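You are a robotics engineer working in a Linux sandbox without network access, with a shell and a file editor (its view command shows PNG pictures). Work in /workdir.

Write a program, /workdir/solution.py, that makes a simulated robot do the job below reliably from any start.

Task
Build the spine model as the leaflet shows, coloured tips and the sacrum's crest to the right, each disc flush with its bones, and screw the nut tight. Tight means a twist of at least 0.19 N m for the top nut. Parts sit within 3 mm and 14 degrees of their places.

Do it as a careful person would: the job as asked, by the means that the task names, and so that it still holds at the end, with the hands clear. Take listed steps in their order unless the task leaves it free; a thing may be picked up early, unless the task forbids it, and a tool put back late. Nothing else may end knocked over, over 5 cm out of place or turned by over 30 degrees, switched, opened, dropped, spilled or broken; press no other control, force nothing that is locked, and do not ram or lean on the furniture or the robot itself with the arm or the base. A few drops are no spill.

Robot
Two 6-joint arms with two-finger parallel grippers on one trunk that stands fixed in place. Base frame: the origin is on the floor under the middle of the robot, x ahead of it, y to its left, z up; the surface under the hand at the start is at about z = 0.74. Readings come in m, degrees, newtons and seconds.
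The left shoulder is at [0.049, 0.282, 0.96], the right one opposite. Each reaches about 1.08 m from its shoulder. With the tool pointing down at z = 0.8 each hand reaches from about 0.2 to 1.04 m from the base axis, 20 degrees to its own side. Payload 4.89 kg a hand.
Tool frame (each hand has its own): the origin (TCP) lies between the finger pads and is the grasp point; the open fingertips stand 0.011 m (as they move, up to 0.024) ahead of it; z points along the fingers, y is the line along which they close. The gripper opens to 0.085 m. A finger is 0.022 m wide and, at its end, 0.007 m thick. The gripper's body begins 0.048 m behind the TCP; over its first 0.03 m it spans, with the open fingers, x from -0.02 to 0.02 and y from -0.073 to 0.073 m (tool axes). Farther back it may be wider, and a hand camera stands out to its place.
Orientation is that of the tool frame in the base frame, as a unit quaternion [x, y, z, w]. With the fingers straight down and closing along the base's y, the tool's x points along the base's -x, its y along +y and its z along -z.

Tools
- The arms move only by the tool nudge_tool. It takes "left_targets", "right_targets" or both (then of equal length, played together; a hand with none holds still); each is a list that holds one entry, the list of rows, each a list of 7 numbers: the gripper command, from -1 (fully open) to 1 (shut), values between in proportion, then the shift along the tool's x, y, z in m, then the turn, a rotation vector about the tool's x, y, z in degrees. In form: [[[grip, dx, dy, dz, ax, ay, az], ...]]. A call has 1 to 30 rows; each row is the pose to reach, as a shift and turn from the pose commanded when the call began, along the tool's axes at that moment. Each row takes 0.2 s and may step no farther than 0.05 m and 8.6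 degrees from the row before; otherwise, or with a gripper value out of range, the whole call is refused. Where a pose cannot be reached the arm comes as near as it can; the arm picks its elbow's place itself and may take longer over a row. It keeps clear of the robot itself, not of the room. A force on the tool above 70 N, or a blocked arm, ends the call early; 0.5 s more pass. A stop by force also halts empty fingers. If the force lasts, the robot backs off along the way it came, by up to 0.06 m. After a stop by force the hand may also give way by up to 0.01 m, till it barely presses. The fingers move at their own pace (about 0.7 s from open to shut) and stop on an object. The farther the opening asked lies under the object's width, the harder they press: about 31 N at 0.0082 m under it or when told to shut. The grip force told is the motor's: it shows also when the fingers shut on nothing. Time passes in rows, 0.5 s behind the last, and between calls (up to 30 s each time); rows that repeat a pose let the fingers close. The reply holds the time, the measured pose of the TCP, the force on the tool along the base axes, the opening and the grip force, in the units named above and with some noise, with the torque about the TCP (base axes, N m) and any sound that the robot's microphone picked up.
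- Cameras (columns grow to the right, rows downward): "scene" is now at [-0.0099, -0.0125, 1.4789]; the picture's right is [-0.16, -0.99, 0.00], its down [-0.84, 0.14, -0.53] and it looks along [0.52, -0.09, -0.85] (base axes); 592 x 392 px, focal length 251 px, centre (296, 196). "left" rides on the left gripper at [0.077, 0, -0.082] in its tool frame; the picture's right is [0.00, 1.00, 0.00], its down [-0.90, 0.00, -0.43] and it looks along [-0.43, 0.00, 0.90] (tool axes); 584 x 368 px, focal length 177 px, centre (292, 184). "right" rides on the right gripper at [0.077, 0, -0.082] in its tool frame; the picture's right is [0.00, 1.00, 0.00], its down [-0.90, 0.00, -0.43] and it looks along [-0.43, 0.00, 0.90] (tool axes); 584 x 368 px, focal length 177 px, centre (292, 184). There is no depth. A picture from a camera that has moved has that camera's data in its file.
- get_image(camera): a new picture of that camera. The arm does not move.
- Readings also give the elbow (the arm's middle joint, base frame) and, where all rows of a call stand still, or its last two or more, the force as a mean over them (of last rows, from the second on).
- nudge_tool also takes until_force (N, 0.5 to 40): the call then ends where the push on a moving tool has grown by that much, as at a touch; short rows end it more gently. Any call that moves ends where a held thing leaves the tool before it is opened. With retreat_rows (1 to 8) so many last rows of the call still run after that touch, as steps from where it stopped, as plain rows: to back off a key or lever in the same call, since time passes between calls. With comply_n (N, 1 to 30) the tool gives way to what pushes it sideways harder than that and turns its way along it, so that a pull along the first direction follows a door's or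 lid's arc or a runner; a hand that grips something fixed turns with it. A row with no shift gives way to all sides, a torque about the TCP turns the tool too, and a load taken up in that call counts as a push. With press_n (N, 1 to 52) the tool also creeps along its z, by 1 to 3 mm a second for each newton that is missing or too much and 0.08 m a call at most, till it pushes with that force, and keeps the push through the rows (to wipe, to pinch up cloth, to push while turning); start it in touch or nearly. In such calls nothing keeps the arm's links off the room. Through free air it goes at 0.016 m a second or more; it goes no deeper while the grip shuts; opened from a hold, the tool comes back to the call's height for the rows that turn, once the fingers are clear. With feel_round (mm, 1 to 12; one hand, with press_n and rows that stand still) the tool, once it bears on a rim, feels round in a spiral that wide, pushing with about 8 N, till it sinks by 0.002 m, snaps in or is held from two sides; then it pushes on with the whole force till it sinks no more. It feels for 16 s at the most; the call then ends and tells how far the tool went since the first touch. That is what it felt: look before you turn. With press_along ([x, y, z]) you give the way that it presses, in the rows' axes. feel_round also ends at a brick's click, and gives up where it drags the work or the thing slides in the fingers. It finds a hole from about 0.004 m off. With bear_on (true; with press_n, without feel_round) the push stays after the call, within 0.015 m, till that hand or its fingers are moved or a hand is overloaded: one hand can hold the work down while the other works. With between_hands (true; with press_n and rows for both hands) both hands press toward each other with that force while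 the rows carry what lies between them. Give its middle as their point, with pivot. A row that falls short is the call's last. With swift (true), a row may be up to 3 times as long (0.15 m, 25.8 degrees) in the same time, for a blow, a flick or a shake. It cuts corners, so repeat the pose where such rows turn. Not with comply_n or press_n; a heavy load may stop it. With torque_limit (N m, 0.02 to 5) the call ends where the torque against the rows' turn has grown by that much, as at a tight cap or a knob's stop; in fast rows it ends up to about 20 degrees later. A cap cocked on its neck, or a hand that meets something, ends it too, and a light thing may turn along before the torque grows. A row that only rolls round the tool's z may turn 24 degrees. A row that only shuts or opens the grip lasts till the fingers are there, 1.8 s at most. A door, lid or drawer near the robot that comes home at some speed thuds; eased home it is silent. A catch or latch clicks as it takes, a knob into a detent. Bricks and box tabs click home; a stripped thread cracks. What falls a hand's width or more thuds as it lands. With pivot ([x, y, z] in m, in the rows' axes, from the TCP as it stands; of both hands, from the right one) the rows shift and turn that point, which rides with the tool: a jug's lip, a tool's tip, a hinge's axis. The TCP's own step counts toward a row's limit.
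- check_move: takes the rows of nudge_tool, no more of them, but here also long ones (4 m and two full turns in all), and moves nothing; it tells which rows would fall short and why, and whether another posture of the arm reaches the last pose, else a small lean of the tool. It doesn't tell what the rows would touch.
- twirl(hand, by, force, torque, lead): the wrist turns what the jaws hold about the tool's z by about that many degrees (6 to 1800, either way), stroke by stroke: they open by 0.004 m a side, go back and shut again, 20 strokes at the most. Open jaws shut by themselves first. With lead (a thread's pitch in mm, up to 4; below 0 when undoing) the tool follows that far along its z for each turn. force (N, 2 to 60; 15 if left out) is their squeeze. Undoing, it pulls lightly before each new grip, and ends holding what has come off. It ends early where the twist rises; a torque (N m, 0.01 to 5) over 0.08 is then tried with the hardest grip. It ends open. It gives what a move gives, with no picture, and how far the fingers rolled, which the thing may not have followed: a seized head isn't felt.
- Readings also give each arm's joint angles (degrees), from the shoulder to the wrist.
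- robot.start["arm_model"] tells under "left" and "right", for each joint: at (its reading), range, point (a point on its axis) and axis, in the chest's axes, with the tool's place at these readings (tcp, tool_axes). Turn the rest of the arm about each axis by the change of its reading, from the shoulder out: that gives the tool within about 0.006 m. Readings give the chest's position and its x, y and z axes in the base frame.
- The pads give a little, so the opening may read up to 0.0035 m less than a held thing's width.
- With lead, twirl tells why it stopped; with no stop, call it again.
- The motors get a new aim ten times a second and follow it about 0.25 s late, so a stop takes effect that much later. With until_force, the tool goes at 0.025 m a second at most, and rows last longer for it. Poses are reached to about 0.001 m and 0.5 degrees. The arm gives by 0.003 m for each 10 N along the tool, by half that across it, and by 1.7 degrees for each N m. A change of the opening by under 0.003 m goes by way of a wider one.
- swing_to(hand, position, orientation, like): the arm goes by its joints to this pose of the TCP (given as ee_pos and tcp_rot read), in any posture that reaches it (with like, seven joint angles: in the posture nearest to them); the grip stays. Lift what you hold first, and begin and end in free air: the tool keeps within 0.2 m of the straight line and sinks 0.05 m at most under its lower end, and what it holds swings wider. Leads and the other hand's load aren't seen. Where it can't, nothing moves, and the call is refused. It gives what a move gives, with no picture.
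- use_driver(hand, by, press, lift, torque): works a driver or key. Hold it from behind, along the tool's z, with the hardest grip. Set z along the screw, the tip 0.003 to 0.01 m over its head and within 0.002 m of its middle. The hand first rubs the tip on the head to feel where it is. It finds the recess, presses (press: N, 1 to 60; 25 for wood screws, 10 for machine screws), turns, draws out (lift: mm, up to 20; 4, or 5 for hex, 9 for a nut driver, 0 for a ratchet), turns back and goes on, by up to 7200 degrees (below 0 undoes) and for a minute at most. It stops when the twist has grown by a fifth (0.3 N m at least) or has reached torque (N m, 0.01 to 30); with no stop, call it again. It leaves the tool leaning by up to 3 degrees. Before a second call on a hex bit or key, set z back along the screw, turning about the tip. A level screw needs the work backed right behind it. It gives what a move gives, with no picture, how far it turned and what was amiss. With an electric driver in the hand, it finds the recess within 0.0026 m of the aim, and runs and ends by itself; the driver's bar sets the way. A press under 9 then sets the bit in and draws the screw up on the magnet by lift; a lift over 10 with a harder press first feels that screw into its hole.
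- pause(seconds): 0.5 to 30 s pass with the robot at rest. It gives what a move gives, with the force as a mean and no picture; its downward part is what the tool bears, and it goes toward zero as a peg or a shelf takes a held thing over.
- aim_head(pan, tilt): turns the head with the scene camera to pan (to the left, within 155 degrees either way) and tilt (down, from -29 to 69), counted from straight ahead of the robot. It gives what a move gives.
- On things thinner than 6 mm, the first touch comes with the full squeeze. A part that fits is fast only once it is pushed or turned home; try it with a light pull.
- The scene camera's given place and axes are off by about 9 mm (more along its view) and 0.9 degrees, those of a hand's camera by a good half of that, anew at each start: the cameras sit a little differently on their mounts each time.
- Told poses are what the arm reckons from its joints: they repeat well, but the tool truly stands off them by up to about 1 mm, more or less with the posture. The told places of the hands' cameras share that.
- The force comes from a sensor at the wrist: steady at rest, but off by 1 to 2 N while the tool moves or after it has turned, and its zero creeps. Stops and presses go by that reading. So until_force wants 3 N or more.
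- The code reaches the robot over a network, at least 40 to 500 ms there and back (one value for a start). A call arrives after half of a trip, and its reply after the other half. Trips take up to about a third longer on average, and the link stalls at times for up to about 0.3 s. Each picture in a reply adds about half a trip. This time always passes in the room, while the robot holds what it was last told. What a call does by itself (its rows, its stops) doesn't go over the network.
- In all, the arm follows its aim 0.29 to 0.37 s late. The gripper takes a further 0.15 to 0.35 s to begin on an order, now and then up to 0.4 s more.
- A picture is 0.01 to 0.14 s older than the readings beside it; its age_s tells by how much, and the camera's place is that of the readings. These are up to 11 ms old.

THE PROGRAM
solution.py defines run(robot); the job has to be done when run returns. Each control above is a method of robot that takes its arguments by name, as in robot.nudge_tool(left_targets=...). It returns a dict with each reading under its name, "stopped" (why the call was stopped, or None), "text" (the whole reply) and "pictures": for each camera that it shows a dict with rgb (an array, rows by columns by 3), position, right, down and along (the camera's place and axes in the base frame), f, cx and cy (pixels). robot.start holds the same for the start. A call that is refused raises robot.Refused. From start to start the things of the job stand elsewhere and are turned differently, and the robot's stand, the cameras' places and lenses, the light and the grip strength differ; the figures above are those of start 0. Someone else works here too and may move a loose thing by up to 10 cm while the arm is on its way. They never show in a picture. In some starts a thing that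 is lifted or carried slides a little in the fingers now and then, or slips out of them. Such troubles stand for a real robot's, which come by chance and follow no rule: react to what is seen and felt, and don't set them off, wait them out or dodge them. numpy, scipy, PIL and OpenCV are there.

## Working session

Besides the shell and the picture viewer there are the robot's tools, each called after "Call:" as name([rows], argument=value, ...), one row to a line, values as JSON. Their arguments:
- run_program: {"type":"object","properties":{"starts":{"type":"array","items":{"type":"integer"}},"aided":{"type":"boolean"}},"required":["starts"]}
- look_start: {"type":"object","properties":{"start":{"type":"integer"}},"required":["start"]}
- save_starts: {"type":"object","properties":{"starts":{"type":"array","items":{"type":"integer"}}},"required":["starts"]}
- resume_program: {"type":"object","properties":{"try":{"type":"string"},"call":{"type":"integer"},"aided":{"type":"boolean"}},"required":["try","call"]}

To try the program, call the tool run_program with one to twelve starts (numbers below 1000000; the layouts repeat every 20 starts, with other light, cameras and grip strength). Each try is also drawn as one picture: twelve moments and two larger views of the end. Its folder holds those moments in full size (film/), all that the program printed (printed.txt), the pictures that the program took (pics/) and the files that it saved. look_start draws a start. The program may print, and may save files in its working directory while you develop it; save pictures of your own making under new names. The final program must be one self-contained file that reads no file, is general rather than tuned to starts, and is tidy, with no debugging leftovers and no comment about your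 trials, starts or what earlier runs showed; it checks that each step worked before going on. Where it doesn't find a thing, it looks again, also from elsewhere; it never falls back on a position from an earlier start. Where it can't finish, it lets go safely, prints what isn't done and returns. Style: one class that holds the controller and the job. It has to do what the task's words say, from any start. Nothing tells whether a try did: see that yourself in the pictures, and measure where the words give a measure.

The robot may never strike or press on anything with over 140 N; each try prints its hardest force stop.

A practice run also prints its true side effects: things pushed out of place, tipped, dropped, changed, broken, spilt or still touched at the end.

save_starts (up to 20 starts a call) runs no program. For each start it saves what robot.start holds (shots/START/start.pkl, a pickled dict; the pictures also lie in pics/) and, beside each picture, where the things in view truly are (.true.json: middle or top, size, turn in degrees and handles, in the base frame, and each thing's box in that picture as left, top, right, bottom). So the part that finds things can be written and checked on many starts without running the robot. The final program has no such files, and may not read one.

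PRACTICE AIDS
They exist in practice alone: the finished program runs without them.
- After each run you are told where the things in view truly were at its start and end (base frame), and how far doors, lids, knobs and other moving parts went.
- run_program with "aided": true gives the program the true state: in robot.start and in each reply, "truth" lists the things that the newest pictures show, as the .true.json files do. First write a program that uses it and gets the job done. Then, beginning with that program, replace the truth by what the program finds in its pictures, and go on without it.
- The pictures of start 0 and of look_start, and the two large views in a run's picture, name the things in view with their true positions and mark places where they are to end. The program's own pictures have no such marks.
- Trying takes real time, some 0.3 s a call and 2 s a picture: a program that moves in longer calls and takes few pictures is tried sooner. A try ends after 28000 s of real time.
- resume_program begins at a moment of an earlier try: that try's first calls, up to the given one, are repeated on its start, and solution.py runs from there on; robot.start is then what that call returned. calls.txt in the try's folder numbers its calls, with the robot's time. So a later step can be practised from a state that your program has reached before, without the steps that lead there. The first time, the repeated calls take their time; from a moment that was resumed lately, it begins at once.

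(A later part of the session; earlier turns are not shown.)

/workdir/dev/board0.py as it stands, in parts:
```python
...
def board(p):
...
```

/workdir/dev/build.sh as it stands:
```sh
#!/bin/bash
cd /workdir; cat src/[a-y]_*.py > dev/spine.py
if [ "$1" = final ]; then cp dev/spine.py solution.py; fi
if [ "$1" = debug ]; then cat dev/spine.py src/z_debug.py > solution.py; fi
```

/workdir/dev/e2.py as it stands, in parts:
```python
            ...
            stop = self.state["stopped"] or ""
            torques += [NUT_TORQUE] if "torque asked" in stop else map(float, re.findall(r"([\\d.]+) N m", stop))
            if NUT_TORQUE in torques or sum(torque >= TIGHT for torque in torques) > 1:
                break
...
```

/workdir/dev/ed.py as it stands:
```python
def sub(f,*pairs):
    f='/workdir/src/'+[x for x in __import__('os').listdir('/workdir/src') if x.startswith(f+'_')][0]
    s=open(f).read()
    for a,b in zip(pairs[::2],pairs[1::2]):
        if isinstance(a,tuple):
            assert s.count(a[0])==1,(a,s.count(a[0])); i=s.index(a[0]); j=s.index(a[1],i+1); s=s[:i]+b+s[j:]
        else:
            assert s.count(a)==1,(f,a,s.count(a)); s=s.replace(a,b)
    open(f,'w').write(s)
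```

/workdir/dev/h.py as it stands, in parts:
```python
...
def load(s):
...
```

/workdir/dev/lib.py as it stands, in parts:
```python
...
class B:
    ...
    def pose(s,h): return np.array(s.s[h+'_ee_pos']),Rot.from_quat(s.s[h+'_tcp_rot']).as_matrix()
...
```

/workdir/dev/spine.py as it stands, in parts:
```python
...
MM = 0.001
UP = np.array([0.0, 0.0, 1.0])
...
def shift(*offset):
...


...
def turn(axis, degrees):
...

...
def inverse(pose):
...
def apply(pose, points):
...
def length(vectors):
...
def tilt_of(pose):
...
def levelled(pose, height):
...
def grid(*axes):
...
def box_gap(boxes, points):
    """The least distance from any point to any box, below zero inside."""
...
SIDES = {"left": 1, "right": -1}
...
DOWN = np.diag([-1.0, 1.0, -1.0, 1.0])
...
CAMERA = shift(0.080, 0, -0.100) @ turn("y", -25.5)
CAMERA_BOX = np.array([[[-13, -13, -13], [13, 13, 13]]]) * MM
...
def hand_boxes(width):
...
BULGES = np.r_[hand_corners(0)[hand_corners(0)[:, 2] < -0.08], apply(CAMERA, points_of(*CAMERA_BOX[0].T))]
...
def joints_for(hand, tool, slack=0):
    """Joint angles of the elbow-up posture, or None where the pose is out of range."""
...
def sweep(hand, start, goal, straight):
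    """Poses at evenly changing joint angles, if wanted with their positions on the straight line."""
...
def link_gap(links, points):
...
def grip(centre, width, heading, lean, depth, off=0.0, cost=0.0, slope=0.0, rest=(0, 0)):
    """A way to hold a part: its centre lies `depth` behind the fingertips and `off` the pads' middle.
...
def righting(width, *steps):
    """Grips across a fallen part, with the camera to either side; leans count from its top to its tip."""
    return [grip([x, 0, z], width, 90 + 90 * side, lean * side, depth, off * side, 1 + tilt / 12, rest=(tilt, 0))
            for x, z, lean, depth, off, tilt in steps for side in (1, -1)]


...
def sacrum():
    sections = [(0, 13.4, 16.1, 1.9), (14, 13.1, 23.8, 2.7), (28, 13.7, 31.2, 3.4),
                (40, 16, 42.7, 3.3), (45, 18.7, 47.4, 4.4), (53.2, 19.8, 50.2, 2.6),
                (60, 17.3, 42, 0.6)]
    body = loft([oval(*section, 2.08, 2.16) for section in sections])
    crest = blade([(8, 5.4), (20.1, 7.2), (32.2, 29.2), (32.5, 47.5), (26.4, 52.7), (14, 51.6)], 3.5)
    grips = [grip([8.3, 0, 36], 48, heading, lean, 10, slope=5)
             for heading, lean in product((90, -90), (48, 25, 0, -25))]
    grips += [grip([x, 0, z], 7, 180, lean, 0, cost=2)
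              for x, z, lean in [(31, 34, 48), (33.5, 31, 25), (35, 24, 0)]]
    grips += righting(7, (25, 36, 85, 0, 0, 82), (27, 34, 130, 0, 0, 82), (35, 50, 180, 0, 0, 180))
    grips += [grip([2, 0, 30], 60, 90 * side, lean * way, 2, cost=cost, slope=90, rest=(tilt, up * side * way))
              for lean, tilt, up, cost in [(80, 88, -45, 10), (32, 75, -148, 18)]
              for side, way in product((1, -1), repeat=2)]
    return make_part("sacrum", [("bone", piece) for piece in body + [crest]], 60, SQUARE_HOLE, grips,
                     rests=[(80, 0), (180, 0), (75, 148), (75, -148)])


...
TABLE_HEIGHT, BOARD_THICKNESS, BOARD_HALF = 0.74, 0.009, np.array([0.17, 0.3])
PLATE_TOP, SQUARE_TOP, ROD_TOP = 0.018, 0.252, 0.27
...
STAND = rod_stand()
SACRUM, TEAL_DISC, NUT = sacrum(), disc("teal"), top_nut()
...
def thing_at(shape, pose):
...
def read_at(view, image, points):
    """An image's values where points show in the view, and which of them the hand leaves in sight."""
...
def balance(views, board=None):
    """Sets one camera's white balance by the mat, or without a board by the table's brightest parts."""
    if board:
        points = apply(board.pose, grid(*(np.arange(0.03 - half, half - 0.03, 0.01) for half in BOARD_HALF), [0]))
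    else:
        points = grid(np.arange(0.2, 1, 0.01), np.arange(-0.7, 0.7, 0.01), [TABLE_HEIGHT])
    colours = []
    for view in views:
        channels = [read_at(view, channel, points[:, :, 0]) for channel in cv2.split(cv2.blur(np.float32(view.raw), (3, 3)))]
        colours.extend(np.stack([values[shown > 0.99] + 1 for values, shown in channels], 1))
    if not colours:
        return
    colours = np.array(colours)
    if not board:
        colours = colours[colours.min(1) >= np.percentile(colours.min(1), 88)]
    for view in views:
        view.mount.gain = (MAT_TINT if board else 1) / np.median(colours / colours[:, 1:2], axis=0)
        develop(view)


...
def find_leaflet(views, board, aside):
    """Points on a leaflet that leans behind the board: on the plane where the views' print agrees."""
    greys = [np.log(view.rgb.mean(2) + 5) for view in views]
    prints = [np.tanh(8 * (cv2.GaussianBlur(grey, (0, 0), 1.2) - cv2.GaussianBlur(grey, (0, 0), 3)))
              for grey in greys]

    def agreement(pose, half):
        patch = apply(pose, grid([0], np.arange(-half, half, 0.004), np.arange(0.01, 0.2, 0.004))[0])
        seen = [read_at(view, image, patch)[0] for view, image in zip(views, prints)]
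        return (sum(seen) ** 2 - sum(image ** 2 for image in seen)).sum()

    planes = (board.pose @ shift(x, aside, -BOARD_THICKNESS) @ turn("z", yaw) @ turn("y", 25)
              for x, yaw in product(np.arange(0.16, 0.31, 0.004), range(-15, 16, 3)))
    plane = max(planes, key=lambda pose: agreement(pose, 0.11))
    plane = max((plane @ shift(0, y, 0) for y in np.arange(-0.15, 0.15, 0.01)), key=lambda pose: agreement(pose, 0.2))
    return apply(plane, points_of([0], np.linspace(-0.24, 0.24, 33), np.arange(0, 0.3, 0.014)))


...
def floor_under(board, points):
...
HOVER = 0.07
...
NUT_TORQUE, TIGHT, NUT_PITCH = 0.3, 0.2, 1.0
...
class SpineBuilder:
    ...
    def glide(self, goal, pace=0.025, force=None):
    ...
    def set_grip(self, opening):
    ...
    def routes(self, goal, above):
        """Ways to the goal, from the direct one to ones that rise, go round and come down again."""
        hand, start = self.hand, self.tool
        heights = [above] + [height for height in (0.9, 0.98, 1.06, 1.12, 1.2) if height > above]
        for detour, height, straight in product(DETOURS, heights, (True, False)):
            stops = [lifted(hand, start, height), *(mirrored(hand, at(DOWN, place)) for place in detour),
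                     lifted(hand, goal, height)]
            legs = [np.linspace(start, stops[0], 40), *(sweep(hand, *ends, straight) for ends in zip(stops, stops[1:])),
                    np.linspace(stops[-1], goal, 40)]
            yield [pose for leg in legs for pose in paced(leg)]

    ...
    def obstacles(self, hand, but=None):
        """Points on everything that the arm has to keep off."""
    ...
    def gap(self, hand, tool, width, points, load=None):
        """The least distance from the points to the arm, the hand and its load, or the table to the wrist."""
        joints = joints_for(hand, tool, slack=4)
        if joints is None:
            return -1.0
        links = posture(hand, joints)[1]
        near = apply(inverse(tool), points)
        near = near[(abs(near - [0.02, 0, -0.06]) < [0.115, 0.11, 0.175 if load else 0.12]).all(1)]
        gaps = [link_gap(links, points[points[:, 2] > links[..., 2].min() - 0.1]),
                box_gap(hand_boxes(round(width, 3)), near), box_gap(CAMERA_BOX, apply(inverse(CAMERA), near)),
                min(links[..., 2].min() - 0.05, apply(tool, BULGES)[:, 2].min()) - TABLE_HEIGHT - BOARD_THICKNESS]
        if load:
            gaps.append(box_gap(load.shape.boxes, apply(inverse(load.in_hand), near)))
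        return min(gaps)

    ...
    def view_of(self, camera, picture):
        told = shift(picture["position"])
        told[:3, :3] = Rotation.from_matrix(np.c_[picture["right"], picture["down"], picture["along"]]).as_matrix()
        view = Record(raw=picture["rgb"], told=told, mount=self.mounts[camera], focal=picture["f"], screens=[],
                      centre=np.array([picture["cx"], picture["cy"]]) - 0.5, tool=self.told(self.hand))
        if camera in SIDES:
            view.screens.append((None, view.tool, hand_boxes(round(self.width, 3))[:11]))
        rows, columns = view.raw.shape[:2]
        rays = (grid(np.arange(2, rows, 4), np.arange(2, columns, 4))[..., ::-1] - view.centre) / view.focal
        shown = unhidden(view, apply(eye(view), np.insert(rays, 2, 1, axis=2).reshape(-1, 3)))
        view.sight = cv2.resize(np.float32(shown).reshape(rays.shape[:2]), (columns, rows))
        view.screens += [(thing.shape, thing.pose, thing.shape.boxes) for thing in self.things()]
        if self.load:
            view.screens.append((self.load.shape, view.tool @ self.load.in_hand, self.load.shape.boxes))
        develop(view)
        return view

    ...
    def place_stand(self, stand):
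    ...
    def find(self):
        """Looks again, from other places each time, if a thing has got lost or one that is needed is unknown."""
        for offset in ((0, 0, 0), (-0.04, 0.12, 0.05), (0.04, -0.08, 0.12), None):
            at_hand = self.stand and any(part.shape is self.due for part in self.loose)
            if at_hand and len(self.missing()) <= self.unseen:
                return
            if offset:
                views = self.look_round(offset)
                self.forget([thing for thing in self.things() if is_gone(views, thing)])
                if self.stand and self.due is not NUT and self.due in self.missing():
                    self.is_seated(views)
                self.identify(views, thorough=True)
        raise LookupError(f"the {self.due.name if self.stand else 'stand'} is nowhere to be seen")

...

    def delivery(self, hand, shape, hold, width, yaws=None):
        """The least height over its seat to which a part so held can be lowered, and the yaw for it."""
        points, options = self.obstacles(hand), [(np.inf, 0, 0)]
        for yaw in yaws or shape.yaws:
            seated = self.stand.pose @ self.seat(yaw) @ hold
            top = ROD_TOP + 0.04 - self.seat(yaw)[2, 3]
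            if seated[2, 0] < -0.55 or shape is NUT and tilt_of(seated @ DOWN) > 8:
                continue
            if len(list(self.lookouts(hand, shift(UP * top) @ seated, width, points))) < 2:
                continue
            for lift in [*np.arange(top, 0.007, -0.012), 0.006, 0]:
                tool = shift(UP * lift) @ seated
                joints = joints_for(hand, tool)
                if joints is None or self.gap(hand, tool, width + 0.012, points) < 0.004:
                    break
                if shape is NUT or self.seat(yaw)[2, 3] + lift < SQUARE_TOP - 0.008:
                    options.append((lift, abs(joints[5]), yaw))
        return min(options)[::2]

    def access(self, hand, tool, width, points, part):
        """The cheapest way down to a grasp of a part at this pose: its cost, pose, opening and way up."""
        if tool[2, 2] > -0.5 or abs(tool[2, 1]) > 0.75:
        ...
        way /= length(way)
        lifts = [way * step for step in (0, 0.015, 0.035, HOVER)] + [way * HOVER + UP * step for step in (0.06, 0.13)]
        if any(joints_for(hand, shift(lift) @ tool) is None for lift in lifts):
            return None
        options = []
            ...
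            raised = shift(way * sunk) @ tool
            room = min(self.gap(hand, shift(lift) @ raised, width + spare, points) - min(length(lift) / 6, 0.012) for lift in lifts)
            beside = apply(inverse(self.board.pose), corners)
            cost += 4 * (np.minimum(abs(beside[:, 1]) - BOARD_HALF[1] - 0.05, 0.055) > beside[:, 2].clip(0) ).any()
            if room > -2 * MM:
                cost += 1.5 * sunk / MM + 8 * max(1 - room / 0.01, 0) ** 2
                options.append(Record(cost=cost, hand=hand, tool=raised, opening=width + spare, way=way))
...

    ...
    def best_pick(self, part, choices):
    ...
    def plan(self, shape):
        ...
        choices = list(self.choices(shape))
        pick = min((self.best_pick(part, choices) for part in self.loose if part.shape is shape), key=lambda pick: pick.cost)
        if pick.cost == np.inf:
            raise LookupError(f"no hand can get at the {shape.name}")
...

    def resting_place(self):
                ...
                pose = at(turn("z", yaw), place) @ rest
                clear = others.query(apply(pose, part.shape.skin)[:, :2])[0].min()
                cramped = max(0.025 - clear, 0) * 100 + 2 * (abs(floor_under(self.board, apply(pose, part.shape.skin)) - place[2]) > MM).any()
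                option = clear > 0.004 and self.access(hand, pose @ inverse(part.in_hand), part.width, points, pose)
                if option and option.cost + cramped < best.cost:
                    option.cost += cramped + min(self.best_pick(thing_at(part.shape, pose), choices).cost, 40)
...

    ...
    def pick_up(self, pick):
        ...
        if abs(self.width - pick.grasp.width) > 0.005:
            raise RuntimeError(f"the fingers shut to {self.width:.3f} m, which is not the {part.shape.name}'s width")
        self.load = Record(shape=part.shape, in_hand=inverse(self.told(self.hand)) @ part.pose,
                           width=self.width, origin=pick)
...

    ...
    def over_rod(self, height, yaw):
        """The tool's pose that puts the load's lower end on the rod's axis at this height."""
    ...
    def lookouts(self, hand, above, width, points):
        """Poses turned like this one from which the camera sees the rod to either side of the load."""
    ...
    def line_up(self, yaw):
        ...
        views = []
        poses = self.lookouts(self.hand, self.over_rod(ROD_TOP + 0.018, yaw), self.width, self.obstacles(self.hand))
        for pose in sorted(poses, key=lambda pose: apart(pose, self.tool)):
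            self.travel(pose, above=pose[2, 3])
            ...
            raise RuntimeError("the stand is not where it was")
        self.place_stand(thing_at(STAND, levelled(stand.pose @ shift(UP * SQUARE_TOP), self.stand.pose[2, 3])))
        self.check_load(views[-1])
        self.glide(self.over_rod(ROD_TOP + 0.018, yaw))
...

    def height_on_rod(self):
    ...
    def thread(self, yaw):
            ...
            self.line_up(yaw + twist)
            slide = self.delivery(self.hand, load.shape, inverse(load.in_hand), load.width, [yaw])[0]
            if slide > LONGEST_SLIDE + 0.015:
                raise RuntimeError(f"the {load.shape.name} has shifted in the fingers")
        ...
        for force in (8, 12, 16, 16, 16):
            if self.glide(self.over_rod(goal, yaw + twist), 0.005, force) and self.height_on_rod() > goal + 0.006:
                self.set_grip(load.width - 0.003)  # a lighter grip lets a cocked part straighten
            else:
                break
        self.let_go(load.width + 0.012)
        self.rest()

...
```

```bash
cd /workdir/dev && cat > e10.py <<'EOF'
from ed import sub
sub('b', '''    return [grip([x, 0, z], width, 90 + 90 * side, lean * side, depth, off * side, 1 + tilt / 12, rest=(tilt, 0))
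''','''    return [grip([x, 0, z], width, 90 + 90 * side, lean * side, depth, off * side,
                 cost=1 + tilt / 12, rest=(tilt, 0))
''','''    grips += [grip([2, 0, 30], 60, 90 * side, lean * way, 2, cost=cost, slope=90, rest=(tilt, up * side * way))
''','''    grips += [grip([2, 0, 30], 60, 90 * side, lean * way, 2,
                   cost=cost, slope=90, rest=(tilt, up * side * way))
''')
sub('d','''        points = apply(board.pose, grid(*(np.arange(0.03 - half, half - 0.03, 0.01) for half in BOARD_HALF), [0]))
''','''        axes = (np.arange(0.03 - half, half - 0.03, 0.01) for half in BOARD_HALF)
        points = apply(board.pose, grid(*axes, [0]))
''','''        channels = [read_at(view, channel, points[:, :, 0]) for channel in cv2.split(cv2.blur(np.float32(view.raw), (3, 3)))]
''','''        smooth = cv2.blur(np.float32(view.raw), (3, 3))
        channels = [read_at(view, channel, points[:, :, 0]) for channel in cv2.split(smooth)]
''','''    plane = max((plane @ shift(0, y, 0) for y in np.arange(-0.15, 0.15, 0.01)), key=lambda pose: agreement(pose, 0.2))
''','''    planes = [plane @ shift(0, y, 0) for y in np.arange(-0.15, 0.15, 0.01)]
    plane = max(planes, key=lambda pose: agreement(pose, 0.2))
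''')
sub('e','''            legs = [np.linspace(start, stops[0], 40), *(sweep(hand, *ends, straight) for ends in zip(stops, stops[1:])),
''','''            legs = [np.linspace(start, stops[0], 40),
                    *(sweep(hand, *ends, straight) for ends in zip(stops, stops[1:])),
''',('''        gaps = [link_gap(links''','''        if load:
            gaps.append'''),'''        lowest = min(links[..., 2].min() - 0.05, apply(tool, BULGES)[:, 2].min())
        gaps = [link_gap(links, points[points[:, 2] > links[..., 2].min() - 0.1]),
                box_gap(hand_boxes(round(width, 3)), near),
                box_gap(CAMERA_BOX, apply(inverse(CAMERA), near)),
                lowest - TABLE_HEIGHT - BOARD_THICKNESS]
''',('''        told = shift(picture["position"])''','''        if camera in SIDES:'''),'''        axes = np.c_[picture["right"], picture["down"], picture["along"]]
        told = shift(picture["position"])
        told[:3, :3] = Rotation.from_matrix(axes).as_matrix()
        view = Record(raw=picture["rgb"], told=told, mount=self.mounts[camera], tool=self.told(self.hand),
                      focal=picture["f"], centre=np.array([picture["cx"], picture["cy"]]) - 0.5, screens=[])
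''','''"""Looks again, from other places each time, if a thing has got lost or one that is needed is unknown."""''',
'''"""Looks again, from other places each time, if a thing is lost or a needed one is unknown."""''',
'''        lifts = [way * step for step in (0, 0.015, 0.035, HOVER)] + [way * HOVER + UP * step for step in (0.06, 0.13)]
''','''        lifts = [way * step for step in (0, 0.015, 0.035, HOVER)]
        lifts += [way * HOVER + UP * step for step in (0.06, 0.13)]
''',('''            room = min(self.gap(hand, shift(lift) @ raised''','''            if room > -2'''),
'''            room = min(self.gap(hand, shift(lift) @ raised, width + spare, points)
                       - min(length(lift) / 6, 0.012) for lift in lifts)
            _, aside, height = apply(inverse(self.board.pose), corners).T
            cost += 4 * (np.minimum(abs(aside) - BOARD_HALF[1] - 0.05, 0.055) > height.clip(0)).any()
''','''        pick = min((self.best_pick(part, choices) for part in self.loose if part.shape is shape), key=lambda pick: pick.cost)
''','''        picks = [self.best_pick(part, choices) for part in self.loose if part.shape is shape]
        pick = min(picks, key=lambda entry: entry.cost)
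''',('''                clear = others.query(''','''                if option and option.cost + cramped'''),'''                skin = apply(pose, part.shape.skin)
                clear = others.query(skin[:, :2])[0].min()
                overhangs = (floor_under(self.board, skin) < place[2] - MM).any()
                cramped = max(0.025 - clear, 0) * 100 + 2 * overhangs
                tool = pose @ inverse(part.in_hand)
                option = clear > 0.004 and self.access(hand, tool, part.width, points, pose)
''','''            raise RuntimeError(f"the fingers shut to {self.width:.3f} m, which is not the {part.shape.name}'s width")
''','''            raise RuntimeError(f"the fingers have not shut to the {part.shape.name}'s width")
''','''        poses = self.lookouts(self.hand, self.over_rod(ROD_TOP + 0.018, yaw), self.width, self.obstacles(self.hand))
''','''        above = self.over_rod(ROD_TOP + 0.018, yaw)
        poses = self.lookouts(self.hand, above, self.width, self.obstacles(self.hand))
''','''        self.place_stand(thing_at(STAND, levelled(stand.pose @ shift(UP * SQUARE_TOP), self.stand.pose[2, 3])))
''','''        stand.pose = levelled(stand.pose @ shift(UP * SQUARE_TOP), self.stand.pose[2, 3])
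        self.place_stand(stand)
''','''            if self.glide(self.over_rod(goal, yaw + twist), 0.005, force) and self.height_on_rod() > goal + 0.006:
                self.set_grip(load.width - 0.003)  # a lighter grip lets a cocked part straighten
            else:
                break
''','''            touched = self.glide(self.over_rod(goal, yaw + twist), 0.005, force)
            if not touched or self.height_on_rod() < goal + 0.006:
                break
            self.set_grip(load.width - 0.003)  # a lighter grip lets a cocked part straighten
''','''            torques += [NUT_TORQUE] if "torque asked" in stop else map(float, re.findall(r"([\\d.]+) N m", stop))
''','''            slips = map(float, re.findall(r"([\\d.]+) N m", stop))
            torques += [NUT_TORQUE] if "torque asked" in stop else slips
''')
EOF
python e10.py && ./build.sh debug && OMP_NUM_THREADS=1 python mock.py 3; awk 'length>110' spine.py; cp -r ../src ../src_020
```

```text
--- 3
Trying again: the orange vertebra has shifted in the fingers.
The spine model is built and its nut is tight.
Lsac:48/1 Ltea:48/1 Rred:51/1 Rred:48/0 (put) Lora:48/1 Ltea:48/5 Ryel:48/1 Ltea:48/5 Lgre:0/6 Ltea:48/1 Rblu:25/1 Rtop:0/3 | sim 898 cpu 47 pics 91 calls 385
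```

```bash
cd /workdir/dev && python - <<'EOF'
from ed import sub
sub('e',('    def delivery(','    def access('),'''    def descent(self, hand, shape, hold, width, yaw, margin=0.004):
        """The least height over its seat to which a part so held can be lowered along the rod."""
        points, seat, least = self.obstacles(hand), self.seat(yaw), np.inf
        for lift in [*np.arange(ROD_TOP + 0.04 - seat[2, 3], 0.007, -0.012), 0.006, 0]:
            tool = shift(UP * lift) @ self.stand.pose @ seat @ hold
            if joints_for(hand, tool) is None or self.gap(hand, tool, width + 0.012, points) < margin:
                break
            if shape is NUT or seat[2, 3] + lift < SQUARE_TOP - 0.008:
                least = lift
        return least

    def delivery(self, hand, shape, hold, width):
        """How far a part so held is left to slide down the rod by itself, and the yaw for that."""
        points, options = self.obstacles(hand), [(np.inf, 0, 0)]
        for yaw in shape.yaws:
            above = self.stand.pose @ shift(UP * (ROD_TOP + 0.04)) @ turn("z", yaw) @ hold
            joints = joints_for(hand, above)
            if joints is None or above[2, 0] < -0.55 or shape is NUT and tilt_of(above @ DOWN) > 8:
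                continue
            if len(list(self.lookouts(hand, above, width, points))) == 2:
                options.append((self.descent(hand, shape, hold, width, yaw), abs(joints[5]), yaw))
        return min(options)[::2]

''','''            slide = self.delivery(self.hand, load.shape, inverse(load.in_hand), load.width, [yaw])[0]
''','''            slide = self.descent(self.hand, load.shape, inverse(load.in_hand), load.width, yaw, 0.003)
''')
EOF
./build.sh debug && OMP_NUM_THREADS=1 python mock.py 3 7
```

```text
--- 3
The spine model is built and its nut is tight.
Lsac:48/1 Ltea:48/1 Rred:51/1 Rred:48/0 Lora:38/5 Ltea:48/1 Ryel:48/1 Ltea:48/1 Lgre:0/6 Ltea:48/1 Rblu:25/1 Rtop:0/3 | sim 842 cpu 52 pics 85 calls 360
--- 7
The spine model is built and its nut is tight.
Lsac:48/1 Ltea:48/1 Rred:51/1 Rred:48/0 Lora:25/5 Ltea:48/1 Ryel:25/1 Ltea:48/1 Lgre:48/1 Ltea:25/1 Rblu:25/1 Rtop:0/4 | sim 835 cpu 50 pics 85 calls 359
```

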